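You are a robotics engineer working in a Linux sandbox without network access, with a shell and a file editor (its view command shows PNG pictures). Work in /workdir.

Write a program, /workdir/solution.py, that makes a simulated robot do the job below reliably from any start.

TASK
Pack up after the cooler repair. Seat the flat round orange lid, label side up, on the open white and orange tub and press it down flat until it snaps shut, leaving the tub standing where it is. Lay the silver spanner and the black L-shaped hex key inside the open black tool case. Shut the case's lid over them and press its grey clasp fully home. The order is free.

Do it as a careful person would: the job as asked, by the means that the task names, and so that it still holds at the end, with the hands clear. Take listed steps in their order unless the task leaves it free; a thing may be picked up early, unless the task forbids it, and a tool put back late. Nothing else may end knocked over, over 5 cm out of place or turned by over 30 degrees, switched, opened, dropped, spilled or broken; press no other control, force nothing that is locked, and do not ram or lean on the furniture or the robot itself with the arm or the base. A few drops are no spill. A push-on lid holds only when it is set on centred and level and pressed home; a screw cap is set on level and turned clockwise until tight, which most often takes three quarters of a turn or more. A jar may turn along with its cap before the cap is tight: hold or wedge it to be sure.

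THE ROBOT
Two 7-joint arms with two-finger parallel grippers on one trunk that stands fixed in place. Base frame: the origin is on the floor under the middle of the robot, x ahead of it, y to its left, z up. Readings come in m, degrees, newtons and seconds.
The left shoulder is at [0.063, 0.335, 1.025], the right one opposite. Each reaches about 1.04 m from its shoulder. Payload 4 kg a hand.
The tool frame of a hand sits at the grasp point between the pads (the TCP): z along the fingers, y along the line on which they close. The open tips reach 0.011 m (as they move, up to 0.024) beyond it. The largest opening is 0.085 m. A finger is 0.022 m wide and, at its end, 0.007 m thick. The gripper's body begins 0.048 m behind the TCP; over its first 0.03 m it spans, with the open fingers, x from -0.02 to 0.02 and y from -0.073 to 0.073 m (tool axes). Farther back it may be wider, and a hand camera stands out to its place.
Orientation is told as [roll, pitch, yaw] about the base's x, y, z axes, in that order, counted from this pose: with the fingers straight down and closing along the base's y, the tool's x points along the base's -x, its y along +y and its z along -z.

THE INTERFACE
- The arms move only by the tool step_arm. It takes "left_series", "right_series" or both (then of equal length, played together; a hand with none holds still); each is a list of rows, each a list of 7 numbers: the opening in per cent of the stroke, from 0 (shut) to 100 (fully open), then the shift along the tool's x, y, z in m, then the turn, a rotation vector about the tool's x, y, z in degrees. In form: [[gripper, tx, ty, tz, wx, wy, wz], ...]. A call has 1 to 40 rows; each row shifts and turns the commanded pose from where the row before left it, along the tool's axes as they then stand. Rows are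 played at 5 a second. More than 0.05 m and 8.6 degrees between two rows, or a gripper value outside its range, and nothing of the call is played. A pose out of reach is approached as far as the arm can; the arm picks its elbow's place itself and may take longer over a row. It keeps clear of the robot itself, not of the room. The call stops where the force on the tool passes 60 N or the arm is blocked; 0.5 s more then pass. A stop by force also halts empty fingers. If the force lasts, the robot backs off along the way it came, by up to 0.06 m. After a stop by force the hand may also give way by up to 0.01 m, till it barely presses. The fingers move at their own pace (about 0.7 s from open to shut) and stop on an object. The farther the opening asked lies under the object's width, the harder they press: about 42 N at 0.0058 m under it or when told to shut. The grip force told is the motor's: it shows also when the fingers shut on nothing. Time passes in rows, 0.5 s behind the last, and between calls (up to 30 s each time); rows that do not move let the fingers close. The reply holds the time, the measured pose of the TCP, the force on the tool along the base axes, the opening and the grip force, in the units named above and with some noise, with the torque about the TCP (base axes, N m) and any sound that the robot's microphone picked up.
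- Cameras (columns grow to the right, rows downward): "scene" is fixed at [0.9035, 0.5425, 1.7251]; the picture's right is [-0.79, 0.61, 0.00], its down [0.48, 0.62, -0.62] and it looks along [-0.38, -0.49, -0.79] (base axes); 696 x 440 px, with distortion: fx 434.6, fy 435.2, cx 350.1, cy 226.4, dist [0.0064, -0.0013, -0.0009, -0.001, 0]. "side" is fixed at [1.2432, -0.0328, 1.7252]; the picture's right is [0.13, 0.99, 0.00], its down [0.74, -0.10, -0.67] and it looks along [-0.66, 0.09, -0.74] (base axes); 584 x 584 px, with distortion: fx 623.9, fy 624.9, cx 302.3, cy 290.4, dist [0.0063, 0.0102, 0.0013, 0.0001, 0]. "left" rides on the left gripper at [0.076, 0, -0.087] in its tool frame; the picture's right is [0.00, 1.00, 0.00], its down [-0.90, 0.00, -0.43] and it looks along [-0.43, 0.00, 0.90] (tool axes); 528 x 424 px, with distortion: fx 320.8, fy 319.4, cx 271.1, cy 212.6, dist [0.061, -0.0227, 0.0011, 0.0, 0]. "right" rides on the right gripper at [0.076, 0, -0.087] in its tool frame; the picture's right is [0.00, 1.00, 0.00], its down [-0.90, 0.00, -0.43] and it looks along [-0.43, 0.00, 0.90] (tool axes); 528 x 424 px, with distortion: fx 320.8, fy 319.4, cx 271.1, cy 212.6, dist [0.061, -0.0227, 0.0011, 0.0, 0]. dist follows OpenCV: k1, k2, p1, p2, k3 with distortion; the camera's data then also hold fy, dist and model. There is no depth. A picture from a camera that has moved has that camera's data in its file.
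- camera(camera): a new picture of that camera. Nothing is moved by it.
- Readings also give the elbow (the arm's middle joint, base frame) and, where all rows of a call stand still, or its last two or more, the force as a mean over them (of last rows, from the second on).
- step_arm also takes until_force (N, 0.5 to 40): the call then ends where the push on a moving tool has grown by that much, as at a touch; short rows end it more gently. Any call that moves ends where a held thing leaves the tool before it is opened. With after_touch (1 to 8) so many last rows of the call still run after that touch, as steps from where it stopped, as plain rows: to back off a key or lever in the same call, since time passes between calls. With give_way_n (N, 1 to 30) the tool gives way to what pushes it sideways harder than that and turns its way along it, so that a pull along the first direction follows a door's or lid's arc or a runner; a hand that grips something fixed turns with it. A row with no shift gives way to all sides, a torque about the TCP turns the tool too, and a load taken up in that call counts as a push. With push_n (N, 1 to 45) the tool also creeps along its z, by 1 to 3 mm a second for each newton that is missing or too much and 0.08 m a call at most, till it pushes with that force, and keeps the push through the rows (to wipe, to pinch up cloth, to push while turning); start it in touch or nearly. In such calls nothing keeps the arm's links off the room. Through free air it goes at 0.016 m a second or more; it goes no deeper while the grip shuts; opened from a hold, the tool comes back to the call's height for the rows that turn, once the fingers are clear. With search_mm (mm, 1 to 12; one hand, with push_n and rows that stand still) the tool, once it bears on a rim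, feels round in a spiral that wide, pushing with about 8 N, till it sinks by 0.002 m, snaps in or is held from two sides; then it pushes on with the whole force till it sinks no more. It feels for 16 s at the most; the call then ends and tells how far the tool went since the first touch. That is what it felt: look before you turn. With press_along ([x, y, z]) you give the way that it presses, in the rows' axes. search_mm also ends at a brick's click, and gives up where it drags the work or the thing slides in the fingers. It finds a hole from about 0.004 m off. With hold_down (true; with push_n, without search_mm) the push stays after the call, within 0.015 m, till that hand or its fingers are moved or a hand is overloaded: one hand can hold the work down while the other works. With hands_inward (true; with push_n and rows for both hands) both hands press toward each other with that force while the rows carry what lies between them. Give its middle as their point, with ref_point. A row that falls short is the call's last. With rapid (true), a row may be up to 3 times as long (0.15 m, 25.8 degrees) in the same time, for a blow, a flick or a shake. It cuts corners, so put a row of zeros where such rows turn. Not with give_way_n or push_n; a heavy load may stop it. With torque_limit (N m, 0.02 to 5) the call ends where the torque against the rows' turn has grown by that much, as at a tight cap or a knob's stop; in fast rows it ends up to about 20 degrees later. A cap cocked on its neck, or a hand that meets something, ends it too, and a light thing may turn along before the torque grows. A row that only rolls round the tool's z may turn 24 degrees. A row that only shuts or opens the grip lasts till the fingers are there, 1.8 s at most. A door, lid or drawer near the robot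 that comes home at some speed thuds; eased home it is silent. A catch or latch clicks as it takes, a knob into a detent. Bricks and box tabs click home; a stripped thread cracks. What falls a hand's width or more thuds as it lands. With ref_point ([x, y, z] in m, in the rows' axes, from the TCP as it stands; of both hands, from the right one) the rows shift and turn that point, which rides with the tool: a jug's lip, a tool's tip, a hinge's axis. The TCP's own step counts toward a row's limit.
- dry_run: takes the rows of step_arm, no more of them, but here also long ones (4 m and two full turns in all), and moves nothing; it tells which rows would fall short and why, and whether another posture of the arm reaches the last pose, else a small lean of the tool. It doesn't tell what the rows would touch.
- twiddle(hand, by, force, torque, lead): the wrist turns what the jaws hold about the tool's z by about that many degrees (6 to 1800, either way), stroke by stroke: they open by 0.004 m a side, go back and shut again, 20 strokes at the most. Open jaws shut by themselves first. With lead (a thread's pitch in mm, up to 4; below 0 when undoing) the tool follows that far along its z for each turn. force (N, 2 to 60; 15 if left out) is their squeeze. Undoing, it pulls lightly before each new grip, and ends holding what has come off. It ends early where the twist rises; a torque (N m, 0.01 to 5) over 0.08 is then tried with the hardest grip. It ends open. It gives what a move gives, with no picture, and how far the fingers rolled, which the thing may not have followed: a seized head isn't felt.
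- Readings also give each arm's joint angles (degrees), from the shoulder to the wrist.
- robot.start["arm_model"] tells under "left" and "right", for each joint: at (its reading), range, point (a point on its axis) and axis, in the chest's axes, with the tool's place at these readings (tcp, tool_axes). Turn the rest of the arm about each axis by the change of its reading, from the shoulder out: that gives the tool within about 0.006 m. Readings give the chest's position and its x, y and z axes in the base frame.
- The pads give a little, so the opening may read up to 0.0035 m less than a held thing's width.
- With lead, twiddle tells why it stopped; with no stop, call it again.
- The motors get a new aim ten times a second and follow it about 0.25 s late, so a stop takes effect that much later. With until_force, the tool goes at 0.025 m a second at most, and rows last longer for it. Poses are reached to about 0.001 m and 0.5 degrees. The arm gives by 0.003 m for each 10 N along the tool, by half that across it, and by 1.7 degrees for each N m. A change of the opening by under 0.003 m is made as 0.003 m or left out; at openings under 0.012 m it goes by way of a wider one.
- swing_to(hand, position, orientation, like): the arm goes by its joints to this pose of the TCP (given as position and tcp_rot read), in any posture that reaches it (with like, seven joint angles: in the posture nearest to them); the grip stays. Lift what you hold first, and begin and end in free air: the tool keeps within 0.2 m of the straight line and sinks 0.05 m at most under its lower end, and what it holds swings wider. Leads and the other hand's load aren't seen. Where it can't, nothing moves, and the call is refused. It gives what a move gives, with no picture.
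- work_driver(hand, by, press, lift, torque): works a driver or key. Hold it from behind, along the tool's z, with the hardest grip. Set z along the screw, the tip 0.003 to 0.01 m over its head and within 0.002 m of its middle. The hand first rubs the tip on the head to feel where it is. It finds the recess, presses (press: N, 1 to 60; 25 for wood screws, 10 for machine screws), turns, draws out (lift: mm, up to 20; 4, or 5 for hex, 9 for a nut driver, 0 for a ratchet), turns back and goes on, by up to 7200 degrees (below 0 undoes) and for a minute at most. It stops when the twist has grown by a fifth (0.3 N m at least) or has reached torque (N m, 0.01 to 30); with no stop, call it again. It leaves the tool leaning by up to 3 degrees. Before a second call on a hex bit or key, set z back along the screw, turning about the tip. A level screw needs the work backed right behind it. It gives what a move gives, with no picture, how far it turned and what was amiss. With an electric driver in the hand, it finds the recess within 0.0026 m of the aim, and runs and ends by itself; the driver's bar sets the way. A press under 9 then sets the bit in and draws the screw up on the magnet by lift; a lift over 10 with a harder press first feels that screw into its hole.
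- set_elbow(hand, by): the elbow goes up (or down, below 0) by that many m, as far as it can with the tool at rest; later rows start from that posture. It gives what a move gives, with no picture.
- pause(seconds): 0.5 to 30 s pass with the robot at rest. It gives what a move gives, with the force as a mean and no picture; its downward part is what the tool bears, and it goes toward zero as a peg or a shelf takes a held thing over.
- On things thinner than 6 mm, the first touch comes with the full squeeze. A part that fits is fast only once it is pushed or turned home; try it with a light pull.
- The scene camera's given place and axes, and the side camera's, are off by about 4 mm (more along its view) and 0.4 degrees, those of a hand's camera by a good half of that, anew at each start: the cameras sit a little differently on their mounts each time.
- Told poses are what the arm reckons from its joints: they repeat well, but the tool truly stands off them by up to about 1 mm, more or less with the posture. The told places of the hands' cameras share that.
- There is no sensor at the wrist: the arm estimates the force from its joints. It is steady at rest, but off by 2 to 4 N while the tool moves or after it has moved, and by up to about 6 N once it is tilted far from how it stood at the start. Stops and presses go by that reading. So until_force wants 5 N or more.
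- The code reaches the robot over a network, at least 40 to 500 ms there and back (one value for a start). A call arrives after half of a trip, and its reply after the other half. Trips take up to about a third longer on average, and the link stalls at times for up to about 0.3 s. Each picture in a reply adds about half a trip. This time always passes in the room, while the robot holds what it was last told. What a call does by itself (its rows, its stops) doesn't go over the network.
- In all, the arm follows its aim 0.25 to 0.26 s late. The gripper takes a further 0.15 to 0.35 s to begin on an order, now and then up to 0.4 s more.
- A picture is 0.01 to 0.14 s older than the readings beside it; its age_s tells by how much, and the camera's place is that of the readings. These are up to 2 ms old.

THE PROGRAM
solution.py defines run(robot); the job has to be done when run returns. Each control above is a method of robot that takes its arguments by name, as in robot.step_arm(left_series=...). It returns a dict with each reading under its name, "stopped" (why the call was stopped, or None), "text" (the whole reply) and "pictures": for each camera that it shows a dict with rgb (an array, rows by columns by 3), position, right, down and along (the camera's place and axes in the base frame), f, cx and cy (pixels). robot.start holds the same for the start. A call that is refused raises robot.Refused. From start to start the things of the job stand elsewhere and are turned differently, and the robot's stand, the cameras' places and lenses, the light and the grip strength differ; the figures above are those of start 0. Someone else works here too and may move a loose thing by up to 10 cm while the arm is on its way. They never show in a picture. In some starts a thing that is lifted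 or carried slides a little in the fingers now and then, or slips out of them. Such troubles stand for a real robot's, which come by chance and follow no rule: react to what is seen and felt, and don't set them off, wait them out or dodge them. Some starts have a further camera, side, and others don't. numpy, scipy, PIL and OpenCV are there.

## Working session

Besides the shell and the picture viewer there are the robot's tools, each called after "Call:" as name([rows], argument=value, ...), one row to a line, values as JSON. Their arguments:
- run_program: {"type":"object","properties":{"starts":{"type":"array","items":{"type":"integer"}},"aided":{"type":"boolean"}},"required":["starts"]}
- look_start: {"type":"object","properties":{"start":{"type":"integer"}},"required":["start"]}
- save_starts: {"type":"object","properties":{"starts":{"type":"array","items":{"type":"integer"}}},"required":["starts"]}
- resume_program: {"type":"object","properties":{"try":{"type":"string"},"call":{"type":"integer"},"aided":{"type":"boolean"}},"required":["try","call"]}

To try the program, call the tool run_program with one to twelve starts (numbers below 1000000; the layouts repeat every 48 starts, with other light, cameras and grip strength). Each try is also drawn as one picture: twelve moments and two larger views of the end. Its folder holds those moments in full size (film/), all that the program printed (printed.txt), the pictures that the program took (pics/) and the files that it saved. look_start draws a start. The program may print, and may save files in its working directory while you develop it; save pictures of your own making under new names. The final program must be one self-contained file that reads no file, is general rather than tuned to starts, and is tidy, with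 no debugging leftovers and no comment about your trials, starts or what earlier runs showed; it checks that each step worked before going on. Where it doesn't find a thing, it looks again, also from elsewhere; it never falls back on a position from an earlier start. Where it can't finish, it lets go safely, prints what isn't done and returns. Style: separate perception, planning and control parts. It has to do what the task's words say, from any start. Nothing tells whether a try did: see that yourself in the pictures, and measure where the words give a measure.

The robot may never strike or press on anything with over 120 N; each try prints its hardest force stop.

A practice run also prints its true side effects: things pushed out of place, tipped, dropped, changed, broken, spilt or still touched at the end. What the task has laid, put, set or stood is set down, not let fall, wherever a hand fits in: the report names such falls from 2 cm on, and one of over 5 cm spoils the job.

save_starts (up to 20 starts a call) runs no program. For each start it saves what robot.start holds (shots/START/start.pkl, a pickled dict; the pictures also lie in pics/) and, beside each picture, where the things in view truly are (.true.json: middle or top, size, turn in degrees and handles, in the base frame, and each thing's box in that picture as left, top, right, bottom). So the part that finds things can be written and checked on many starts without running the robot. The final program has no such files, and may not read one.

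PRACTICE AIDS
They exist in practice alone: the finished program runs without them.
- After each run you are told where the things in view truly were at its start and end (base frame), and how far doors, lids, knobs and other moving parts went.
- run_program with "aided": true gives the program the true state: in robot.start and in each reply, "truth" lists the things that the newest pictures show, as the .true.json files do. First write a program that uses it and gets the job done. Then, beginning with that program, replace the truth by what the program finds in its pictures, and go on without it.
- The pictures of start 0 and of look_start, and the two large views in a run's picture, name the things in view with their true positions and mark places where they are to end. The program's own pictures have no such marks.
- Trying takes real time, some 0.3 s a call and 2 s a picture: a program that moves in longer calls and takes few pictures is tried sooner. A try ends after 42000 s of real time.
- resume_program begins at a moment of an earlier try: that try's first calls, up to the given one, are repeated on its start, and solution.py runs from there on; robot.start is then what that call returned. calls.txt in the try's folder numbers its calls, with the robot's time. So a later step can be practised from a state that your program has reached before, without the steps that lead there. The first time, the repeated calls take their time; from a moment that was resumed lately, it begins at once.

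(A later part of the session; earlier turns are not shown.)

```bash
cd /workdir && ./mk.sh && cat src/p0_head.py src/p1_things.py src/p5_job.py
```

```text
"""Pack up after the cooler repair.

The spanner and the hex key are laid in the tool case, the case is eased shut and
its clasp pressed home, and the orange lid is seated on the tub and snapped on.

Parts: geometry, the things' shapes, perception, planning, control, the job.
Lengths are in metres in the base frame, angles in degrees unless they are joints'.
"""
import contextlib
import copy
import heapq
import itertools
import re
from collections import defaultdict, namedtuple

import cv2
import numpy as np
from scipy import ndimage
from scipy.spatial.distance import cdist
from scipy.spatial.transform import Rotation

# ================================================================ geometry

UP = np.array([0.0, 0.0, 1.0])
FINGERS_DOWN = np.diag([-1.0, 1.0, -1.0])
HANDS = ("left", "right")

Pose = namedtuple("Pose", "p R")    # place, and axes as columns


def other_hand(hand):
    return "right" if hand == "left" else "left"


def unit(v):
    return np.asarray(v, float) / np.linalg.norm(v)


def cos(angle):
    return np.cos(np.radians(angle))


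def sin(angle):
    return np.sin(np.radians(angle))


def heading(yaw):
    """The level direction at this yaw."""
    return np.stack([cos(yaw), sin(yaw), np.zeros_like(yaw, float)], -1)


def yaw_of(v):
    return np.degrees(np.arctan2(v[1], v[0]))


def wrapped(angle, period=360):
    return (angle + period / 2) % period - period / 2


def turn(axis, angle):
    return Rotation.from_rotvec(np.radians(angle) * unit(axis)).as_matrix()


def yawed(yaw):
    c, s = cos(yaw), sin(yaw)
    return np.array([[c, -s, 0.0], [s, c, 0.0], [0.0, 0.0, 1.0]])


def turn_between(R, Q):
    """The rotation vector, in R's own axes, that takes R to Q."""
    return Rotation.from_matrix(R.T @ Q).as_rotvec(degrees=True)


def tool_axes(z, x):
    """Axes with the fingers along z and the camera's side as near to x as can be."""
    z = unit(z)
    x = unit(x - z * (x @ z))
    return np.column_stack([x, np.cross(z, x), z])


def leaning(lean, yaw):
    """The fingers' direction, tipped from straight down toward this yaw."""
    return sin(lean) * heading(yaw) - cos(lean) * UP


def shifted(pose, by):
    return Pose(pose.p + by, pose.R)


def level_gap(a, b):
    return float(np.hypot(a[0] - b[0], a[1] - b[1]))


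def between(a, b, step, step_turn):
    """Poses along the straight way from a to b, without a itself."""
    spin = turn_between(a.R, b.R)
    n = int(max(np.linalg.norm(b.p - a.p) / step, np.linalg.norm(spin) / step_turn)) + 1
    parts = np.arange(1, n + 1) / n
    turns = Rotation.from_rotvec(np.outer(parts, spin), degrees=True).as_matrix()
    return [Pose(a.p + t * (b.p - a.p), a.R @ Q) for t, Q in zip(parts, turns)]


def traced(poses, step=0.03, step_turn=12):
    """The way through these poses in small steps."""
    return poses[:1] + [x for a, b in zip(poses, poses[1:]) for x in between(a, b, step, step_turn)]


class Block:
    """A box, whose upright edges may be rounded out by a radius: with no width, a cylinder."""

    def __init__(self, centre, half, axes=np.eye(3), radius=0.0, margin=0.005):
        self.centre, self.half, self.axes = np.asarray(centre, float), np.asarray(half, float), axes
        self.radius, self.margin = radius, margin

    @classmethod
    def spanning(cls, origin, axes, low, high, **more):
        low, high = np.array(low), np.array(high)
        return cls(origin + axes @ (low + high) / 2, (high - low) / 2, axes, **more)

    def distance(self, points):
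        out = np.abs((points - self.centre) @ self.axes) - self.half
        side = np.hypot(np.maximum(out[..., 0], 0), np.maximum(out[..., 1], 0)) - self.radius
        return np.hypot(np.maximum(side, 0), np.maximum(out[..., 2], 0))

    def corners(self, grow=0.0):
        signs = np.array(list(itertools.product((-1, 1), repeat=3)))
        points = signs * (self.half + grow)
        if self.radius:
            points = (points[:, None] + self.radius * heading(np.arange(0, 360, 30))).reshape(-1, 3)
        return self.centre + points @ self.axes.T


# ================================================================ the things' shapes

BENCH = 0.880               # height of the bench top
LID_RADIUS = 0.059
LID_HEIGHT = 0.0095
LID_SKIRT = 0.007           # how deep the lid is hollow from below
LABEL_RADIUS = 0.0415
TUB_RADIUS = 0.055
TUB_HEIGHT = 0.089
LID_ON_TUB = 0.094          # height of the lid's top while it lies loose on the tub


def on_bench(x, y, height=0.0):
    return np.array([x, y, BENCH + height])


def upright_cylinder(foot, radius, height, margin=0.005):
    return Block(foot + UP * height / 2, (0, 0, height / 2), radius=radius, margin=margin)


def tub_block(rim):
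    return upright_cylinder(on_bench(*rim[:2]), TUB_RADIUS, TUB_HEIGHT)


def lid_block(top):
    return upright_cylinder(top - UP * LID_HEIGHT, LID_RADIUS, LID_HEIGHT, margin=0.002)


class Placed:
    """Something that stands on the bench, with its own level axes."""

    def __init__(self, x, y, yaw):
        self.origin, self.yaw, self.axes = on_bench(x, y), yaw, yawed(yaw)

    def at(self, *local):
        return self.origin + np.array(local, float).squeeze() @ self.axes.T

    def box(self, low, high, **more):
        return Block.spanning(self.origin, self.axes, low, high, **more)

    def moved_from(self, before):
        """How far it has moved, with a turn counted at a tenth of a metre from its middle."""
        return level_gap(self.origin, before.origin) + 0.1 * np.radians(abs(wrapped(self.yaw - before.yaw)))


class Bench(Placed):
    """The bench, from its front left corner; its x leads inward from the front edge."""

    def depth(self, points):
        return (points - self.origin) @ self.axes[:, 0]

    def holds(self, points):
        local = (points - self.origin) @ self.axes
        return (local[..., 0] > 0) & (local[..., 1] < 0)

    def blocks(self):
        return {"bench": self.box((0, -2.2, -0.3), (1.2, 0, 0), margin=0.002),
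                "chair": self.box((0.15, 0.02, -0.5), (1.2, 0.6, 0.12), margin=0.01)}


class Cooler(Placed):
    HALF = np.array([0.162, 0.275])
    RED_HEIGHT, HEIGHT = 0.19, 0.315

    def red_part(self):
        return self.box((*-self.HALF, 0), (*self.HALF, self.RED_HEIGHT))

    def blocks(self):
        wide, long = self.HALF
        return {"cooler": self.box((-wide, -long, 0), (wide, long, self.HEIGHT), margin=0.018),
                "cooler handles": self.box((-0.085, -long - 0.035, 0), (0.085, long + 0.035, 0.1), margin=0.01),
                "cooler latch": self.box((-wide - 0.025, -0.06, 0), (wide + 0.025, 0.06, 0.08), margin=0.01)}


class Case(Placed):
    """The tool case, from the middle of its floor; its x leads from the hinge to the clasp."""
    HALF = np.array([0.098, 0.129])
    INNER = np.array([0.09, 0.12])
    FLOOR, WALL, TOP = 0.004, 0.026, 0.035
    HINGE = np.array([-0.101, 0.0, 0.028])
    CLASP = np.array([0.1035, 0.0, 0.012])
    FLAP_LENGTH, FLAP_WIDTH = 0.030, 0.028
    LID_LENGTH = 0.2
    STAYS_OPEN = (90, 105)      # the lid stands by itself between these angles
    LIDS = ("case lid", "case lid laid back")   # names of the blocks for those two places of the lid

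    def __init__(self, x, y, yaw, opening, opening_in_doubt=False):
        super().__init__(x, y, yaw)
        self.opening, self.opening_in_doubt = opening, opening_in_doubt

    def put(self, x, y, yaw):
        return Case(x, y, yaw, self.opening, self.opening_in_doubt)

    def lid_axes(self, opening):
        c, s = cos(opening), sin(opening)
        return self.axes @ np.array([[c, 0, -s], [0, 1, 0], [s, 0, c]])

    def tray(self):
        return self.box((*-self.HALF, 0), (*self.HALF, self.WALL), margin=0.002)

    def lid(self, opening=None):
        axes = self.lid_axes(self.opening if opening is None else opening)
        return Block.spanning(self.at(self.HINGE), axes, (0.002, -self.HALF[1], -0.002),
                              (self.LID_LENGTH, self.HALF[1], 0.007), margin=0.004)

    def lids(self):
        """The lid, in all the places where it may be."""
        return [self.lid(opening) for opening in (self.STAYS_OPEN if self.opening_in_doubt else [self.opening])]

    def shell(self):
        return [self.tray(), self.lid()]

    def outlined(self):
        """The blocks whose edges show against the bench, each with the spacing of the points to look at."""
        body = self.box((*-self.HALF, 0.004), (*self.HALF, (self.WALL if self.opening else self.TOP) - 0.001))
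        flap = self.box((self.HALF[0], -self.FLAP_WIDTH / 2, 0.012), (0.133, self.FLAP_WIDTH / 2, 0.019))
        return [(body, 0.014), (flap, 0.004)]

    def floor(self):
        return self.box((*-self.INNER, self.FLOOR), (*self.INNER, self.FLOOR))

    def flap(self):
        """The clasp, as it sticks out when it is open."""
        half = self.FLAP_WIDTH / 2
        return self.box((self.HALF[0], -half, 0.006), (self.CLASP[0] + self.FLAP_LENGTH, half, 0.016), margin=0.002)

    def handle(self):
        return self.box((-0.055, -self.HALF[1] - 0.037, 0), (0.055, -self.HALF[1], 0.02), margin=0.002)

    def blocks(self):
        lids = dict(zip(self.LIDS, self.lids()))
        return {"case": self.tray(), "case handle": self.handle(), "clasp": self.flap(), **lids}

    def room_inside(self, points):
        """How far these points lie inside the walls, at the least."""
        return (self.INNER - np.abs((points - self.origin) @ self.axes)[..., :2]).min((-1, -2))

    def is_over_wall(self, points, slack=0.0):
        local = np.abs((points - self.origin) @ self.axes)[..., :2]
        return (local < self.HALF + slack).all(-1) & (local > self.INNER - slack).any(-1)

    def bears(self, tool):
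        """Whether a wall may be under some part of the tool."""
        return self.is_over_wall(tool.outline(), 0.002).any()

    def crosses_wall(self, points, yaw):
        """Whether a bar at this yaw would cross the wall that is nearest to each point, not run along it."""
        nearest = np.abs(np.abs((points - self.origin) @ self.axes)[..., :2] - self.HALF).argmin(-1)
        return np.abs(heading(yaw) @ self.axes)[nearest] > sin(25)

    def level_at(self, point):
        """The height of what is under the point: the case's floor, or the bench."""
        return self.FLOOR if self.room_inside(point[None]) > -0.004 else 0.0

    def walls(self):
        (x, y), (far_x, far_y) = self.INNER, self.HALF
        spans = (((x, -far_y), (far_x, far_y)), ((-far_x, -far_y), (-x, far_y)),
                 ((-far_x, y), (far_x, far_y)), ((-far_x, -far_y), (far_x, -y)))
        return [self.box((*low, 0), (*high, self.WALL)) for low, high in spans]


ON_BENCH, IN_CASE, ACROSS_WALL = 0.0, Case.FLOOR, 0.017    # the levels at which a tool's middle may lie


class Tool(Placed):
    """A flat tool, from the place where it is best gripped; its x runs along the shaft."""

    def __init__(self, kind, x, y, yaw, mirrored=False, level=ON_BENCH):
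        super().__init__(x, y, yaw)
        self.kind, self.mirrored = kind, mirrored
        self.level = level      # of what it lies on, or its lower end

    def outline(self):
        """Points along the tool's middle line."""
        return self.at(self.kind.spine * (1, -1 if self.mirrored else 1, 0))

    def block(self):
        spine = self.kind.spine * (1, -1 if self.mirrored else 1, 0)
        rim = (self.kind.grip_width / 2, self.kind.grip_width, 0)
        return self.box(spine.min(0) - rim, spine.max(0) + rim + (self.level + self.kind.thickness) * UP)

    def near_ends(self):
        """Points on its top, a finger's half width short of each end."""
        points = np.array([(*place, 0) - 0.013 * heading(yaw) for place, yaw in self.kind.ends])
        return self.at(points * (1, -1 if self.mirrored else 1, 0)) + (self.level + self.kind.thickness) * UP

    def put(self, origin, spin):
        return Tool(self.kind, *origin[:2], self.yaw + spin, self.mirrored, self.level)

    def riding(self, before, after):
        """Where it lies once the thing that it lies in has moved."""
        return self.put(after.at((self.origin - before.origin) @ before.axes), after.yaw - before.yaw)


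class ToolKind:
    """A tool's shape: straight bars (from, to, width), and free ends (place, direction)."""

    def __init__(self, name, bars, ends, grip_width, thickness):
        self.name, self.grip_width, self.thickness = name, grip_width, thickness
        self.bars, self.ends = bars, ends
        self.spine = np.vstack([np.linspace((*a, 0), (*b, 0), 13) for a, b, _ in bars])


SPANNER = ToolKind("spanner", [((-0.072, 0), (0.072, 0), 0.012)],
                   [((-0.074, 0), 180), ((0.074, 0), 0)], grip_width=0.011, thickness=0.007)
HEX_KEY = ToolKind("hex key", [((-0.054, 0), (0.036, 0), 0.005), ((0.038, 0.006), (0.038, 0.031), 0.005)],
                   [((-0.055, 0), 180), ((0.038, 0.033), 90)], grip_width=0.005, thickness=0.005)
TOOLS = (SPANNER, HEX_KEY)


def on_spanner(x, y):
    """Which of these points lie on a spanner whose jaw points along x."""
    ring, jaw = np.hypot(x + 0.0645, y), np.hypot(x - 0.062, y)
    shank = (np.abs(y) < 0.0052 + 0.015 * x) & (np.abs(x) < 0.057)
    return shank | ((ring > 0.005) & (ring < 0.0095)) | ((jaw < 0.013) & ((x < 0.061) | (np.abs(y) > 0.0055)))


class Scene:
    """What is known of the bench and the things on it. Of lid and tub: the middle of the top.

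    tools holds those that lie on the bench, stowed those that lie in the case, by their kind.
    """

    def __init__(self):
        self.bench = self.cooler = self.case = self.tub = self.lid = None
        self.tools, self.stowed, self.clutter = {}, {}, []
        self.seen_close = {}        # tools that a close look has shown elsewhere than they were thought to be
        self.last_held = {}         # for each kind of tool, the place under the hand that had it last
        self.swept = []             # tools, as they lay when a finger went along the top of the case's wall
        self.case_in_sight = self.clasp_is_stiff = self.lid_upturned = False
        self.case_home = None       # where the case is to be left
        self.case_handled = False   # whether the robot has touched it since it was last seen

    def lid_is_on_tub(self):
        return self.lid is not None and self.lid[2] > BENCH + TUB_HEIGHT

    def may_lean(self, tool):
        """Whether the tool may lean on the case's wall; one that a sweep has left alone does not."""
        return self.case.bears(tool) and all(level_gap(tool.origin, old.origin) > 0.008 for old in self.swept)

    def move_case(self, case):
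        if self.case is None:
            self.case_home = case.origin
        elif not self.case_handled and level_gap(case.origin, self.case.origin) > 0.02:
            self.case_home = self.case_home + case.origin - self.case.origin    # someone else wants it there
        self.stowed = {kind: tool.riding(self.case, case) for kind, tool in self.stowed.items()}
        self.case, self.case_handled = case, False

    def blocks(self):
        blocks = {f"clutter {i}": block for i, block in enumerate(self.clutter)}
        for thing in (self.bench, self.cooler, self.case):
            blocks.update(thing.blocks() if thing else {})
        if self.tub is not None:
            blocks["tub"] = tub_block(self.tub)
        if self.lid is not None:
            blocks["lid"] = lid_block(self.lid)
        return blocks

    def standing(self, but=()):
        """The things on the bench, which hide it from a camera."""
        return [block for name, block in self.blocks().items()
                if not name.startswith(("bench", "chair", "clutter", *but))]




# ================================================================ the job

TRIES, ROUNDS = 9, 2


def carry_out(station, step):
    """Repeats a step, each time after a new look, until it tells that it is done."""
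    search = station.scene.bench is None
    for tried in range(TRIES):
        try:
            if search:
                station.survey(thorough=tried > 0)
            else:
                station.glance()
            search = False
            if step(station):
                return True
        except (Setback, ValueError) as setback:    # a fit may break down on a poor picture
            print(f"setback: {setback}")
            search = search or isinstance(setback, Unseen)
            station.withdraw()
    return False


Step = namedtuple("Step", "action needs if_undone")

STOW_SPANNER = Step(lambda station: stow_tool(station, SPANNER), (), "the spanner is not in the case")
STOW_HEX_KEY = Step(lambda station: stow_tool(station, HEX_KEY), (), "the hex key is not in the case")
CLOSE_CASE = Step(close_clasp, (STOW_SPANNER, STOW_HEX_KEY), "the case is not shut and clasped")
SEAL_TUB = Step(seal_tub, (), "the lid is not snapped onto the tub")


def run(robot):
    station = Station(robot)
    undone, case_in_place = [STOW_SPANNER, STOW_HEX_KEY, CLOSE_CASE, SEAL_TUB], True
    for step in undone * ROUNDS:
        if step in undone and not any(needed in undone for needed in step.needs):
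            if carry_out(station, step.action):
                undone.remove(step)
            if step is CLOSE_CASE:
                case_in_place = carry_out(station, put_case_back)
    with contextlib.suppress(Setback):
        station.park()
    faults = [step.if_undone for step in undone] + ["the case is not back in its place"] * (not case_in_place)
    print("not done: " + "; ".join(faults) if faults else "done")
```

```bash
cd /workdir && sed -n 1,420p src/p4_control.py
```

```text
# ================================================================ control

class Setback(Exception):
    """A step did not go as planned. It may be tried again after a new look."""


class Unseen(Setback):
    """A thing that is needed is not in the pictures."""


def planned(plan, purpose):
    if plan is None:
        raise Setback(f"no way to {purpose}")
    return plan


def seen(thing, name):
    if thing is None:
        raise Unseen(f"the {name} is not seen")
    return thing


class Body:
    """The robot's arms, grippers and cameras, with the last readings and each hand's aim."""
    FAST, BRISK, SLOW, CREEPING = 0.035, 0.018, 0.008, 0.003    # metres a row

    def __init__(self, robot):
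        self.robot, self.readings, self.sounds = robot, robot.start, []
        self.arms = {hand: Arm(robot.start, hand) for hand in HANDS}
        self.aims = {hand: self.pose(hand) for hand in HANDS}
        self.openings = dict.fromkeys(HANDS, STROKE)
        self.fixed_cameras = [name for name in robot.start["pictures"] if name not in HANDS]
        self.mounts = defaultdict(lambda: Mount(np.zeros(3), 0.55))     # as told, until a picture shows better
        for camera, picture in robot.start["pictures"].items():
            self.learn_mount(camera, picture)

    def pose(self, hand):
        turned = Rotation.from_euler("xyz", self.readings[hand + "_tcp_rot"], degrees=True)
        return Pose(np.array(self.readings[hand + "_position"]), turned.as_matrix() @ FINGERS_DOWN)

    def posture(self, hand):
        return np.radians(self.readings[hand + "_joint angles"])

    def width(self, hand):
        return self.readings[hand + "_grip_width"]

    def force(self, hand):
        return np.array(self.readings[hand + "_wrist_force"])

    def is_at(self, hand, goal, slack=0.004):
        pose = self.pose(hand)
        return np.linalg.norm(goal.p - pose.p) < slack and np.linalg.norm(turn_between(pose.R, goal.R)) < 500 * slack

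    def learn_mount(self, camera, picture):
        if camera in HANDS and self.width(camera) > STROKE - 0.001 and self.mounts[camera].quality < 0.75:
            self.mounts[camera] = max(self.mounts[camera], find_mount(picture), key=lambda mount: mount.quality)

    def picture(self, camera):
        picture = self.call("camera", camera=camera)["pictures"][camera]
        self.learn_mount(camera, picture)
        return picture

    def balls(self):
        """Balls that fill both hands and arms as they stand."""
        hands = [carried(hand_balls(self.width(hand)), [self.pose(hand)])[0] for hand in HANDS]
        return np.vstack(hands + [self.arms[hand].link_balls(self.posture(hand)) for hand in HANDS])

    def call(self, control, **arguments):
        try:
            return getattr(self.robot, control)(**arguments)
        except self.robot.Refused as refusal:
            raise Setback(f"{control} was refused: {refusal}") from None

    def note(self, reply):
        self.readings = reply
        self.sounds += re.findall(r"heard: (\w+)", reply["text"])

    def series(self, hand, way):
        """Rows that lead through these poses with the hand's present opening."""
        grip = 100 * self.openings[hand] / STROKE
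        return [[float(x) for x in (grip, *(b.p - a.p) @ a.R, *turn_between(a.R, b.R))] for a, b in zip(way, way[1:])]

    def play(self, hand, way, **how):
        """Plays the way's rows, and tells whether they ran to their end."""
        rows = self.series(hand, way)
        for first in range(0, len(rows), 40):
            self.note(self.call("step_arm", **{hand + "_series": rows[first:first + 40]}, **how))
            if self.readings["stopped"]:
                self.aims[hand] = self.pose(hand)
                return False
        self.aims[hand] = way[-1]
        return True

    def can_follow(self, hand, poses):
        """Asks the robot whether the arm reaches all along this way from where it stands."""
        rows = self.series(hand, traced([self.aims[hand], *poses], 0.15, 30))
        return "fall short" not in self.call("dry_run", **{hand + "_series": rows[:40]})["text"]

    def follow(self, hand, poses, pace, **how):
        """Goes through the poses, and tells whether nothing stopped the hand."""
        return self.play(hand, traced([self.aims[hand], *poses], pace, min(8.0, 300 * pace)), **how)

    def move(self, hand, poses, pace=FAST):
        """A move through free air, which has to arrive."""
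        for slack in (0.002, 0.005):
            if not self.follow(hand, poses, pace):
                raise Setback(f"the {hand} hand was stopped: {self.readings['stopped']}")
            if self.is_at(hand, poses[-1], slack):
                return
            self.aims[hand], poses, pace = self.pose(hand), poses[-1:], self.SLOW
        raise Setback(f"the {hand} hand fell short")

    def feel(self, hand, goal, force=6):
        """Goes gently toward the goal, and tells whether it touched something on the way."""
        return not self.follow(hand, [goal], self.CREEPING, until_force=force)

    def press(self, hand, direction, force, rows=6, **how):
        """Presses on the spot, and tells whether the arm could keep the force up."""
        along = (direction @ self.pose(hand).R).tolist()
        kept = self.play(hand, [self.aims[hand]] * (rows + 1), push_n=force, press_along=along, **how)
        self.aims[hand] = self.pose(hand)
        return kept

    def press_briefly(self, hand, direction, force):
        """From a touch, aims so deep that the arm's give makes this force, and comes back."""
        touch = self.pose(hand)
        deep = shifted(touch, force * self.arms[hand].give(touch.p) * direction)
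        self.follow(hand, [deep, deep, touch], self.BRISK)

    def ease_off(self, hand, shift):
        """Leaves a thing that the hand has pressed on, without sliding along it."""
        self.follow(hand, [shifted(self.aims[hand], shift)], self.SLOW)
        self.aims[hand] = self.pose(hand)

    def grip(self, hand, opening):
        if opening != self.openings[hand]:
            self.openings[hand] = opening
            self.play(hand, [self.aims[hand]] * 3)

    def swing(self, hand, goal, like, halvings=2):
        """Goes by the joints to the pose, in the posture nearest to like; in parts, if the whole is refused."""
        orientation = Rotation.from_matrix(goal.R @ FINGERS_DOWN).as_euler("xyz", degrees=True)
        try:
            self.note(self.call("swing_to", hand=hand, position=goal.p.tolist(), orientation=orientation.tolist(),
                                like=np.degrees(like).tolist()))
        except Setback:
            if not halvings:
                raise
            middle = (self.posture(hand) + like) / 2
            self.swing(hand, self.arms[hand].forward(middle)[0], middle, halvings - 1)
            self.swing(hand, goal, like, halvings - 1)
        if self.readings["stopped"]:
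            self.aims[hand] = self.pose(hand)
            raise Setback(f"the {hand} arm was stopped: {self.readings['stopped']}")
        self.aims[hand] = goal

    def travel(self, plan):
        """Goes to the plan's first pose by the plan's route."""
        hand, goal = plan.hand, plan.poses[0]
        if plan.load is None:
            self.grip(hand, STROKE)
        if plan.route is None:
            self.move(hand, [goal], self.FAST if plan.load is None else self.BRISK)
        else:
            for q in plan.route[:-1]:
                self.swing(hand, self.arms[hand].forward(q)[0], q)
            self.swing(hand, goal, plan.route[-1])


class Station:
    """The robot at the bench: it looks, keeps the scene up to date, and takes its hands to places."""
    VIEWPOINTS = ([("left", 0.44, 0.0)],
                  [("left", 0.58, 0.15), ("left", 0.3, 0.22), ("left", 0.36, 0.55),
                   ("right", 0.58, -0.15), ("right", 0.34, -0.62)])

    def __init__(self, robot):
        self.body, self.scene = Body(robot), Scene()
        self.at_work = {}   # for each hand, the plan to whose start it went last
        self.failed = []    # plans that ended in a setback; others are preferred
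        self.searched = []  # places from which a tool was sought in vain
        self.overviews = []     # the fixed cameras' last pictures of the case

    def view(self, camera):
        picture = self.body.picture(camera)
        return View(picture, self.body.balls(), self.body.mounts[camera].shift, self.scene)

    def planner(self):
        return Planner(self.body.arms, self.scene, {hand: self.body.posture(hand) for hand in HANDS}, self.failed)

    def go(self, plan):
        """Takes the hand to the plan's start, in a posture from which it can carry the plan out."""
        body, hand = self.body, plan.hand
        self.at_work.pop(hand, None)
        if plan.route is None and not body.can_follow(hand, plan.poses):
            planner = self.planner()
            planner.find_route(plan, planner.other_arm(hand))
        try:
            planned(plan if plan.route or body.can_follow(hand, plan.poses[:1]) else None, f"turn the {hand} arm")
            body.travel(plan)
        except Setback:
            if plan.load is None or body.width(hand) > 0.003:   # a load that slips is not the plan's fault
                self.failed.append(plan)
            raise
        if len(plan.poses) > 1:
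            self.at_work[hand] = plan
        return plan

    def go_by(self, options, purpose):
        return self.go(planned(self.planner().best(options), purpose))

    def go_anyhow(self, options, purpose):
        planner, options = self.planner(), list(options)
        return self.go(planned(planner.best(options) or planner.squeezing().best(options), purpose))

    def park(self, *hands):
        for hand in hands or sorted(HANDS, key=lambda hand: (-self.body.pose(hand).p[2].round(2), hand == "left")):
            options = parking_options(hand)
            if not self.body.is_at(hand, options[0].poses[0], 0.01):
                self.go_anyhow(options, f"draw the {hand} arm back")

    def withdraw(self):
        """After a setback: the hands let go and leave by the way they came."""
        body = self.body
        for hand, plan in list(self.at_work.items()):
            self.failed.append(plan)
            with contextlib.suppress(Setback):
                if not body.is_at(hand, plan.poses[0], 0.02):
                    if body.width(hand) > body.openings[hand] + 0.002:
                        body.grip(hand, min(body.width(hand) + 0.015, STROKE))
                    body.ease_off(hand, -0.035 * body.pose(hand).R[:, 2])
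                    body.move(hand, plan.poses[:1], body.BRISK)
        self.at_work.clear()

    @contextlib.contextmanager
    def forgiving(self, is_done):
        """A setback that comes when the step's aim is met only makes the hands withdraw."""
        try:
            yield
        except Setback:
            if not is_done():
                raise
            self.withdraw()

    def glance(self):
        """Looks over the bench from where the hands are parked."""
        self.park()
        self.take_in([self.view(hand) for hand in HANDS])

    def survey(self, thorough=False):
        """Looks over the bench from more places."""
        body, scene = self.body, self.scene
        self.park()
        views = [self.view(hand) for hand in HANDS]
        for hand, x, y in self.VIEWPOINTS[0] + self.VIEWPOINTS[1] * thorough:
            self.park(other_hand(hand))
            plan = self.planner().best([Option(0, hand, [survey_pose(y, x)], STROKE)])
            if plan:
                views.append(self.view(self.go(plan).hand))
        self.park()
        if thorough:
            views += [self.view(camera) for camera in body.fixed_cameras]
        scene.bench = seen(scene.bench or find_bench(views), "bench")
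        scene.cooler = scene.cooler or find_cooler(views, scene.bench)
        self.take_in(views)
        scene.clutter = find_clutter(views, scene.bench, scene.standing())

    def take_in(self, views):
        scene = self.scene
        others = scene.standing(but=("case", "clasp", "tub", "lid"))
        case = find_case(views, scene.bench, others, scene.case) or find_case(views, scene.bench, others)
        if case:
            scene.move_case(case)
        scene.case_in_sight = case is not None
        scene.lid = find_lid(views, scene)
        if not scene.lid_is_on_tub():
            scene.tub = find_tub(views, scene)
        elif scene.tub is None or level_gap(scene.tub, scene.lid) > 0.03:
            scene.tub = on_bench(*scene.lid[:2], TUB_HEIGHT)
        scene.lid_upturned = scene.lid is None
        if scene.lid_upturned:
            scene.lid = find_upturned_lid(views, scene)
        known = scene.standing()
        scene.clutter = [odd for odd in scene.clutter if all(thing.distance(odd.centre) > 0.02 for thing in known)]
        tools = [find_tool(views, kind, scene) for kind in TOOLS if kind not in scene.stowed]
        scene.tools = {tool.kind: tool for tool in tools if tool}

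    def case(self):
        return seen(self.scene.case if self.scene.case_in_sight else None, "case")

    def check_case(self, hand):
        """Measures the case anew with this hand's camera, and tells how far off it was."""
        scene, before = self.scene, self.scene.case
        case = find_case([self.view(hand)], scene.bench, scene.standing(but=("case", "clasp")), before, True)
        if case is None:
            raise Setback("the case is not seen from close by")
        scene.move_case(case)
        return case.moved_from(before)

    def confirm_case(self, hand):
        """The last look before the hand goes to the case."""
        if self.check_case(hand) > 0.02:
            raise Setback("the case is not where it was")
        self.scene.case_handled = True

    def case_has_left(self):
        """Whether the fixed cameras show that the case has left its place since they were last asked."""
        before, self.overviews = self.overviews, [self.view(camera) for camera in self.body.fixed_cameras]
        return any(has_left(*pair, self.scene.case) for pair in zip(before, self.overviews))

    def track_case(self, free_hand):
        """Keeps track of the case while the other hand is at work, and tells whether it has moved."""
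        if not self.case_has_left():
            return False
        self.go_by(viewing_options(self.planner(), self.scene.case.origin, [free_hand]), "look at the case")
        try:
            return self.check_case(free_hand) > 0.012
        finally:
            self.park(free_hand)

    def confirm_tool(self, hand, tool, slack):
        """The last look before the hand goes to a tool. If it lies elsewhere, the next try starts from there."""
        found = find_tool_again(self.view(hand), tool, self.scene)
        if found is None or found.moved_from(tool) > slack:
            self.scene.seen_close[tool.kind] = found
            raise Setback(f"the {tool.kind.name} is not where it was")
        found.level = tool.level
        return found

    def look_for(self, kind):
        """The tool, sought from a new side where it was last held, and in the case."""
        place = self.scene.last_held.get(kind, self.case().at(0.02, 0, 0))
        plan = self.go_by(viewing_options(self.planner(), place, avoid=self.searched), f"look for the {kind.name}")
        view = self.view(plan.hand)
        self.park(plan.hand)
        tool = find_stray_tool(view, kind, self.scene, place)
        if tool is None:
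            self.searched.append(view.eye)
        return tool


# ---------------------------------------------------------------- the tools

def holds(body, hand, width):
    return max(width - 0.004, 0.003) < body.width(hand) < width + 0.004


def pick_tool(station, tool, plan):
    """Takes the tool up, and gives it as it lay and the pose in which it was gripped."""
    body, hand, kind = station.body, station.go(plan).hand, tool.kind
    found = station.confirm_tool(hand, tool, 0.035 if station.scene.may_lean(tool) else 0.02)
    off_middle = plan.off_middle
    if "case" in plan.touches:      # the fingers keep their distance from the wall
        off_middle += (tool.origin - found.origin) @ found.axes[:, 0]
        station.scene.case_handled = True
    grip = tool_grip_pose(found, plan.lean, plan.side, off_middle)
    body.grip(hand, plan.opening)
    body.move(hand, [backed_off(grip, 0.02)], body.BRISK)
    if body.feel(hand, grip, 8) and not body.is_at(hand, grip, 0.002):
        raise Setback(f"the fingers met something over the {kind.name}")
    body.follow(hand, [shifted(grip, -0.004 * UP)], body.CREEPING)     # or the fingers ride up as they shut
    body.grip(hand, 0)
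    if holds(body, hand, kind.grip_width):
        body.move(hand, [lifted_tool(found, grip)], body.SLOW)
    if not holds(body, hand, kind.grip_width):
        raise Setback(f"the {kind.name} is not in the fingers")
    del station.at_work[hand]
    return found, grip


def carry_tool(station, hand, tool, grip, placing):
    """Takes the lifted tool to over its place, and on to a new one if the case is moved meanwhile."""
    body = station.body
    station.track_case(other_hand(hand))
    for _ in range(3):
        planner = station.planner()
        plans = itertools.islice(planner.plans(placing(planner, station.scene, hand, tool, grip)), 8)
        plan = next((plan for plan in plans if body.can_follow(hand, plan.poses[1:])), None)
        body.move(hand, planned(plan, f"lay the {tool.kind.name} down").poses[1:-3])
        if not station.track_case(other_hand(hand)):
            return plan
    raise Setback("the case does not stay put")


def lay_tool(body, plan, kind):
    hand, (*_, down, over, away) = plan.hand, plan.poses
    body.move(hand, [shifted(down, 0.02 * UP)], body.BRISK)
    if not holds(body, hand, kind.grip_width):
        raise Setback(f"the {kind.name} has slipped out")
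    if body.feel(hand, down, 8) and not body.is_at(hand, down, 0.012):
        body.move(hand, [over], body.BRISK)
        raise Setback(f"the {kind.name} met something on its way down")
    body.grip(hand, plan.opening)
    body.move(hand, [over, away], body.BRISK)
    return plan.laid


def transfer_tool(station, tool, plan, placing):
    """Picks the tool up and lays it down by one of placing's options; if that fails, on the bench."""
    body, hand, kind = station.body, plan.hand, tool.kind
    tool, grip = pick_tool(station, tool, plan)
    try:
        return lay_tool(body, carry_tool(station, hand, tool, grip, placing), kind)
    except Setback:
        if holds(body, hand, kind.grip_width):
            lay_tool(body, carry_tool(station, hand, tool, grip, relay_options), kind)
        raise
    finally:
        station.scene.last_held[kind] = on_bench(*body.pose(hand).p[:2])


def rake_tool(station, tool, plan):
    body, hand, (_, above, down, drawn, *away) = station.body, station.go(plan).hand, plan.poses
    station.confirm_tool(hand, tool, 0.012)
    body.grip(hand, plan.opening)
    body.move(hand, [above], body.BRISK)
    body.feel(hand, down)
    body.follow(hand, [drawn], body.SLOW, until_force=12)
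    body.move(hand, away, body.BRISK)
```

```bash
cd /workdir && sed -n 421,822p src/p4_control.py
```

```text
def sweep_tool(station, tool, plan):
    body, scene, hand, (_, before, past, *away) = station.body, station.scene, station.go(plan).hand, plan.poses
    body.grip(hand, 0)
    body.move(hand, [shifted(before, 0.02 * UP)], body.BRISK)
    scene.case_handled, scene.last_held[tool.kind] = True, tool.origin
    if body.feel(hand, before, 8):
        raise Setback(f"the fingers met something beside the {tool.kind.name}")
    body.follow(hand, [past], body.SLOW, until_force=8)
    scene.swept.append(tool)
    body.move(hand, away, body.BRISK)


def free_tool(station, tool, plan):
    """Draws the tool away from what hems it in, with a finger tip."""
    body, hand, (_, down, drawn, *away) = station.body, station.go(plan).hand, plan.poses
    body.grip(hand, 0)
    come_down_on(body, hand, shifted(down, 0.003 * UP), tool.kind.name, 0.012)
    station.scene.case_handled = True
    station.scene.last_held[tool.kind] = tool.origin + drawn.p - down.p
    body.follow(hand, [shifted(body.aims[hand], drawn.p - down.p)], 0.006, push_n=12,
                press_along=(-UP @ down.R).tolist())
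    body.aims[hand] = body.pose(hand)
    body.move(hand, away, body.BRISK)


def check_stowed(station, hand, laid):
    """Looks at the tool that has just been laid in the case."""
    body, scene, kind = station.body, station.scene, laid.kind
    body.grip(hand, STROKE)
    if station.case_has_left():
        raise Setback("the case is not where it was")
    tool = find_tool([station.view(hand)], kind, scene, laid.origin, IN_CASE) or laid
    if scene.case.bears(tool):
        raise Setback(f"the {kind.name} does not lie flat in the case")
    return tool


def bring_within_reach(station, tool):
    """Moves a tool that cannot be taken to the case from where it lies."""
    scene, planner = station.scene, station.planner()
    relay = plan_tool_transfer(planner, scene, tool, relay_options)
    if relay:
        return transfer_tool(station, tool, relay, relay_options)
    for move, options in ((sweep_tool, sweeping_options), (rake_tool, raking_options), (free_tool, freeing_options)):
        plan = planner.best(options(planner, scene, tool))
        if plan:
            return move(station, tool, plan)
    raise Setback(f"no way to reach the {tool.kind.name}")


def stow_tool(station, kind):
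    """Lays the tool in the case, or else brings it to where that can be done; tells whether it is in."""
    scene = station.scene
    station.case()
    station.case_has_left()
    tool = seen(scene.seen_close.pop(kind, None) or scene.tools.get(kind) or station.look_for(kind), kind.name)
    plan = plan_tool_transfer(station.planner(), scene, tool, stowing_options)
    if plan:
        scene.stowed[kind] = check_stowed(station, plan.hand, transfer_tool(station, tool, plan, stowing_options))
    elif tool.level == IN_CASE and not scene.may_lean(tool):
        scene.stowed[kind] = tool
    else:
        bring_within_reach(station, tool)
    return kind in scene.stowed


# ---------------------------------------------------------------- the case

def shut_case(station):
    """Takes the lid's edge loosely between the fingers and eases it down."""
    body, scene = station.body, station.scene
    plan = station.go_by(lowering_options(scene.case), "reach the case's lid")
    hand, (_, astride, *arc, sliding_off, away) = plan.hand, plan.poses
    station.confirm_case(hand)
    body.move(hand, [backed_off(astride, 0.035)], body.BRISK)
    if body.feel(hand, astride, 8):
        raise Setback("the fingers met the case's lid")
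    body.grip(hand, plan.opening)
    body.move(hand, arc, 0.006)
    body.move(hand, [sliding_off], body.CREEPING)
    body.move(hand, [away], body.BRISK)
    scene.case = Case(*scene.case.origin[:2], scene.case.yaw, 0)


def come_down_on(body, hand, pose, name, slack=0.005):
    """The finger tips feel for a top, which they should find in this pose."""
    body.move(hand, [shifted(pose, 0.016 * UP)], body.BRISK)
    body.feel(hand, shifted(pose, -0.01 * UP))
    if abs(body.pose(hand).p[2] - pose.p[2]) > slack:
        raise Setback(f"the {name} is not felt where it should be")


def draw_along(body, hand, shift, depth):
    """The finger tips bear on what they touch, by aiming this deep into it, and slide it."""
    bearing = shifted(body.pose(hand), -depth * UP)
    drawn = shifted(bearing, shift + 0.003 * unit(shift))   # the arm lags under the drag
    body.follow(hand, [bearing, drawn], 0.006)
    return drawn


def drag_case(station, shift):
    body, scene = station.body, station.scene
    plan = station.go_by(case_drag_options(station.planner(), station.case(), shift), "slide the case")
    hand, down = plan.hand, plan.poses[2]
    station.confirm_case(hand)
    body.grip(hand, plan.opening)
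    come_down_on(body, hand, down, "shut case", 0.007)
    draw_along(body, hand, shift, 0.012)
    scene.move_case(scene.case.put(*(scene.case.origin + shift)[:2], scene.case.yaw))
    scene.case_handled = True
    body.ease_off(hand, 0.04 * UP)
    body.move(hand, plan.poses[-1:], body.BRISK)


def hold_case(station, pinch):
    """The other hand bears on the shut lid, so that the case stays put when its clasp is pressed."""
    body = station.body
    plan = station.go(planned(plan_holding(station.planner(), pinch, station.scene.case), "hold the case"))
    body.grip(plan.hand, 0)
    come_down_on(body, plan.hand, plan.poses[-1], "shut case")
    station.scene.case_handled = True
    firmest = min(body.arms[plan.hand].firmest_push(plan.poses[-1].p), 45 if station.scene.clasp_is_stiff else 38)
    for force in (firmest, 0.8 * firmest, 0.6 * firmest):
        body.press(plan.hand, -UP, 0.7 * force)
        if body.press(plan.hand, -UP, force, hold_down=True):
            return plan
    raise Setback("the case cannot be held down")


def raise_flap(body, case, pinch):
    """Pinches the flap lightly and swings it up, unless it stands up already."""
    hand = pinch.hand
    above, beside, *arc = clasp_lift(case, pinch.lean, pinch.side)
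    body.grip(hand, PINCH_OPENING)
    body.move(hand, [above], body.BRISK)
    if body.feel(hand, beside, 8):
        raise Setback("the fingers met something over the clasp")
    body.grip(hand, Case.FLAP_WIDTH - 0.0025)
    if body.width(hand) > Case.FLAP_WIDTH + 0.004:
        raise Setback("the fingers hold something wider than the clasp")
    if body.width(hand) > Case.FLAP_WIDTH - 0.002:
        body.follow(hand, arc, 0.002)
    body.grip(hand, PINCH_OPENING)


def press_clasp(body, case, pinch):
    """Presses ever harder on the raised flap, until it clicks or the case slides off."""
    hand, ahead = pinch.hand, case.axes[:, 0]
    before = clasp_push(case, pinch.lean, pinch.side)
    body.move(hand, [shifted(before, 0.006 * ahead)], body.SLOW)
    body.grip(hand, 0)
    body.feel(hand, shifted(before, -0.04 * ahead), 8)
    if pinch.lean < 0:      # the tips' edge bears on the flap: higher up it has more leverage
        body.ease_off(hand, 0.006 * ahead)
        higher = shifted(body.aims[hand], (before.p[2] + 0.007 - body.aims[hand].p[2]) * UP)
        body.move(hand, [higher], body.SLOW)
        body.feel(hand, shifted(higher, -0.015 * ahead), 8)
    downward = np.clip((pinch.lean + 8) / 80, 0, 0.27)    # just enough not to ride up the flap
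    for force in (15, 22, 28, 33, 37, 41, 45):
        kept = body.press(hand, unit(-ahead - downward * UP), force, rows=8)
        if not kept or "click" in body.sounds or (before.p - body.pose(hand).p) @ ahead > 0.06:
            break
    body.ease_off(hand, 0.04 * unit(ahead + 0.25 * UP))
    body.move(hand, pinch.poses[:1], body.BRISK)


def close_clasp(station):
    """Does the next thing toward a clasped case, and tells whether the clasp has clicked home."""
    body, scene = station.body, station.scene
    if station.case().opening > 0:
        shut_case(station)
        return False
    shift = planned(plan_case_shift(station.planner(), scene), "reach the clasp")
    if shift.any():
        drag_case(station, shift)
        return False
    pinch = station.go(planned(plan_clasping(station.planner(), scene.case), "reach the clasp"))
    station.confirm_case(pinch.hand)
    hold = hold_case(station, pinch)
    station.confirm_case(pinch.hand)
    body.sounds.clear()
    with station.forgiving(lambda: "click" in body.sounds):
        raise_flap(body, scene.case, pinch)
        press_clasp(body, scene.case, pinch)
        body.ease_off(hold.hand, 0.05 * UP)
        body.move(hold.hand, hold.poses[:1], body.BRISK)
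    if "click" not in body.sounds:
        scene.clasp_is_stiff = True
        raise Setback("the clasp did not click")
    return True


def put_case_back(station):
    """Slides the case back if the robot has moved it, and tells whether it was seen in its place."""
    shift = station.scene.case_home - station.case().origin
    if np.linalg.norm(shift) < 0.02:
        return True
    drag_case(station, shift)
    return False


# ---------------------------------------------------------------- the orange lid

def slide_lid(station):
    """Draws the lid with a finger tip until its rim juts over the bench's edge."""
    body, scene = station.body, station.scene
    goal = planned(plan_lid_slide(station.planner(), scene), "take the lid")
    plan = station.go_by(stroke_options(station.planner(), [scene.lid, goal], ("lid", "bench")), "slide the lid")
    hand, R = plan.hand, plan.poses[0].R
    for _ in range(4):
        view = station.view(hand)
        lid = find_lying_lid(view, scene)
        if lid is None or level_gap(lid, scene.lid) > 0.025:
            raise Setback("the lid is not where it was")
        scene.lid, scene.bench = lid, find_bench_edge(view, scene.bench, goal)
        if abs(scene.bench.depth(lid) - OVER_EDGE) < 0.005 and level_gap(lid, goal) < 0.02:
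            return station.park(hand)
        goal = goal - (scene.bench.depth(goal) - OVER_EDGE) * scene.bench.axes[:, 0]
        body.grip(hand, 0)
        come_down_on(body, hand, tip_on(lid - scene.lid_upturned * LID_SKIRT * UP, R), "lid")
        drawn = draw_along(body, hand, goal - lid, 0.003)
        body.move(hand, [shifted(drawn, 0.02 * UP), backed_off(drawn, 0.12)], body.BRISK)
        body.grip(hand, STROKE)
        scene.lid = goal
    raise Setback("the lid does not follow the finger")


def take_lid(station):
    """Grips the jutting lid by its rim; gives the plan, and the lid's place in the hand's axes."""
    body, scene = station.body, station.scene
    plan = station.go(planned(plan_lid_grip(station.planner(), scene, scene.lid), "take the lid"))
    hand, grip = plan.hand, plan.poses[1]
    body.grip(hand, plan.opening)
    if body.feel(hand, grip, 8) and not body.is_at(hand, grip, 0.003):
        raise Setback("the fingers met something at the lid")
    body.grip(hand, 0)
    if not holds(body, hand, LID_HEIGHT):
        raise Setback("the lid is not in the fingers")
    return plan, label_in_hand(scene.lid, scene.lid_upturned, grip)


def see_held_lid(station, hand, in_hand, view):
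    """The lid's place in the hand's axes as this picture shows it, or None."""
    pose = station.body.pose(hand)
    expected = pose.p + pose.R @ in_hand
    lid = find_lid([view], station.scene, [expected[2] - BENCH], expected)
    if lid is not None and level_gap(lid, expected) < 0.045:
        return (lid - pose.p) @ pose.R
    return None


def bring_lid(station, hand, in_hand):
    """Brings the lid beside the tub, where the other hand's camera sees both; gives them and the picture."""
    body, scene, watcher = station.body, station.scene, other_hand(hand)
    R, eyes = body.aims[hand].R, []
    for _ in range(4):
        plan = station.go_by(lid_place_options(hand, scene.tub, in_hand, R), "bring the lid to the tub")
        station.go(planned(plan_watching(station.planner(), plan, scene.tub, eyes), "watch the lid"))
        view = station.view(watcher)
        held, tub = see_held_lid(station, hand, in_hand, view), find_tub([view], scene)
        if held is None or tub is None:
            eyes.append(view.eye)
        elif level_gap(tub, scene.tub) < 0.02:
            return held, tub, view
        else:
            in_hand, scene.tub = held, tub
        station.park(watcher)
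    raise Setback("lid and tub are not seen side by side")


def lower_lid(station, hand, in_hand):
    """Lowers the lid onto the tub's rim, watched all the way; gives the tub and the poses that follow."""
    body = station.body
    in_hand, tub, first_view = bring_lid(station, hand, in_hand)
    R = body.aims[hand].R
    body.move(hand, lid_place_poses(tub, in_hand, R)[1:2], body.SLOW)
    held = see_held_lid(station, hand, in_hand, station.view(other_hand(hand)))
    in_hand = in_hand if held is None else held
    hover, above, laid, *rest = lid_place_poses(tub, in_hand, R)
    body.move(hand, [above], body.SLOW)
    body.feel(hand, laid, 8)
    hiding = [lid_block(pose.p + R @ in_hand) for pose in (hover, laid)]
    tub_stands = looks_unchanged(first_view, station.view(other_hand(hand)), tub_block(tub), hiding)
    if not (tub_stands and holds(body, hand, LID_HEIGHT)):
        body.move(hand, [above, shifted(hover, 0.02 * UP)], body.SLOW)
        raise Setback("the lid has slipped out" if tub_stands else "the tub is not where it was")
    return tub, rest


def return_lid(station, hand, in_hand, R):
    """Lays the held lid back on the bench; R are axes of the hand in which its label is up."""
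    body = station.body
    with contextlib.suppress(Setback):
        station.park(other_hand(hand))
    for _ in range(3):
        with contextlib.suppress(Setback):
            if holds(body, hand, LID_HEIGHT):
                options = lid_return_options(station.scene.bench, hand, in_hand, R)
                _, above, down, away = station.go_anyhow(options, "put the lid back").poses
                body.move(hand, [above], body.SLOW)
                body.feel(hand, down, 8)
                body.grip(hand, LID_OPENING)
                del station.at_work[hand]
                body.move(hand, [away], body.SLOW)
                station.scene.lid = on_bench(*(down.p + down.R @ in_hand)[:2], LID_HEIGHT)


def lay_lid(station):
    """Carries the lid to the tub, lays it on the rim and pushes it on into its seat."""
    body, scene = station.body, station.scene
    taking, in_hand = take_lid(station)
    hand, scene.lid = taking.hand, None
    try:
        body.move(hand, taking.poses[2:], body.SLOW)
        tub, (clear, before, pushed, away) = lower_lid(station, hand, in_hand)
    except Setback:
        if holds(body, hand, LID_HEIGHT):
            return_lid(station, hand, in_hand, taking.poses[-1].R)
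        raise
    body.grip(hand, LID_OPENING)
    body.move(hand, [clear], body.SLOW)
    body.grip(hand, 0)
    body.move(hand, [before], body.SLOW)
    body.follow(hand, [pushed], 0.002, until_force=10)
    body.move(hand, [before, away], body.SLOW)
    lid = seen(find_lid([station.view(other_hand(hand))], scene, [LID_ON_TUB], tub), "lid")
    if level_gap(lid, tub) > 0.03:
        raise Setback("the lid is not on the tub")
    scene.lid = scene.tub + lid - tub
    station.park(other_hand(hand), hand)


def feel_lid_slope(body, hand, R, middle):
    """Feels round the lid's middle; gives the direction in which it rises, times the height that it gains."""
    heights = []
    for way in LID_PROBES:
        come_down_on(body, hand, tip_on(middle + way, R), "lid", 0.009)
        heights.append(body.pose(hand).p[2])
        body.ease_off(hand, 0.014 * UP)
    return np.mean([2 * height * unit(way) for height, way in zip(heights, LID_PROBES)], axis=0)


def seat_lid(body, hand, R, lid, middle):
    """Draws the loose lid until it drops level into its seat.

    Off the middle, its skirt rests on the rim, and the side to which it has to go stands higher.
    A finger tip on that side rocks it level, so that it slides without catching.
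    """
    for _ in range(5):
        slope = feel_lid_slope(body, hand, R, middle)
        if np.linalg.norm(slope) < 0.0008:
            return
        come_down_on(body, hand, tip_on(lid + 0.035 * unit(slope), R), "lid", 0.009)
        draw_along(body, hand, max(level_gap(lid, middle), 0.005) * unit(slope), 0.003)
        body.ease_off(hand, 0.016 * UP)
        lid = middle
    raise Setback("the lid does not lie level on the tub")


def press_until_snap(body, hand):
    """Presses down ever harder; with short pushes, where the arm is too far out to keep the force up."""
    steady = True
    for force in (15, 22, 28, 33, 39, 45):
        steady = steady and body.press(hand, -UP, force)
        if not steady and "snap" not in body.sounds:
            body.press_briefly(hand, -UP, 1.1 * force)
        if "snap" in body.sounds:
            return


def press_lid(station):
    """A finger tip seats the loose lid, and presses on its middle until it snaps."""
    body, scene = station.body, station.scene
    plan = station.go_by(lid_press_options(station.planner(), scene.lid), "press the lid")
    hand, R = plan.hand, plan.poses[0].R
    lid = find_lid([station.view(hand)], scene, [LID_ON_TUB], scene.lid)
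    if lid is None or level_gap(lid, scene.lid) > 0.02:
        raise Setback("the tub is not where it was")
    middle = lid + (scene.tub - scene.lid) * (1, 1, 0)
    body.sounds.clear()
    with station.forgiving(lambda: "snap" in body.sounds):
        body.grip(hand, 0)
        seat_lid(body, hand, R, lid, middle)
        come_down_on(body, hand, tip_on(middle, R), "lid", 0.008)
        press_until_snap(body, hand)
        body.ease_off(hand, 0.04 * UP)
        body.move(hand, plan.poses[-2:], body.BRISK)
    if "snap" not in body.sounds:
        raise Setback("the lid did not snap")


def seal_tub(station):
    """Puts the lid on the tub, if it is not there, and snaps it shut."""
    seen(station.scene.lid, "lid")
    seen(station.scene.tub, "tub")
    if not station.scene.lid_is_on_tub():
        slide_lid(station)
        lay_lid(station)
    press_lid(station)
    return True
```

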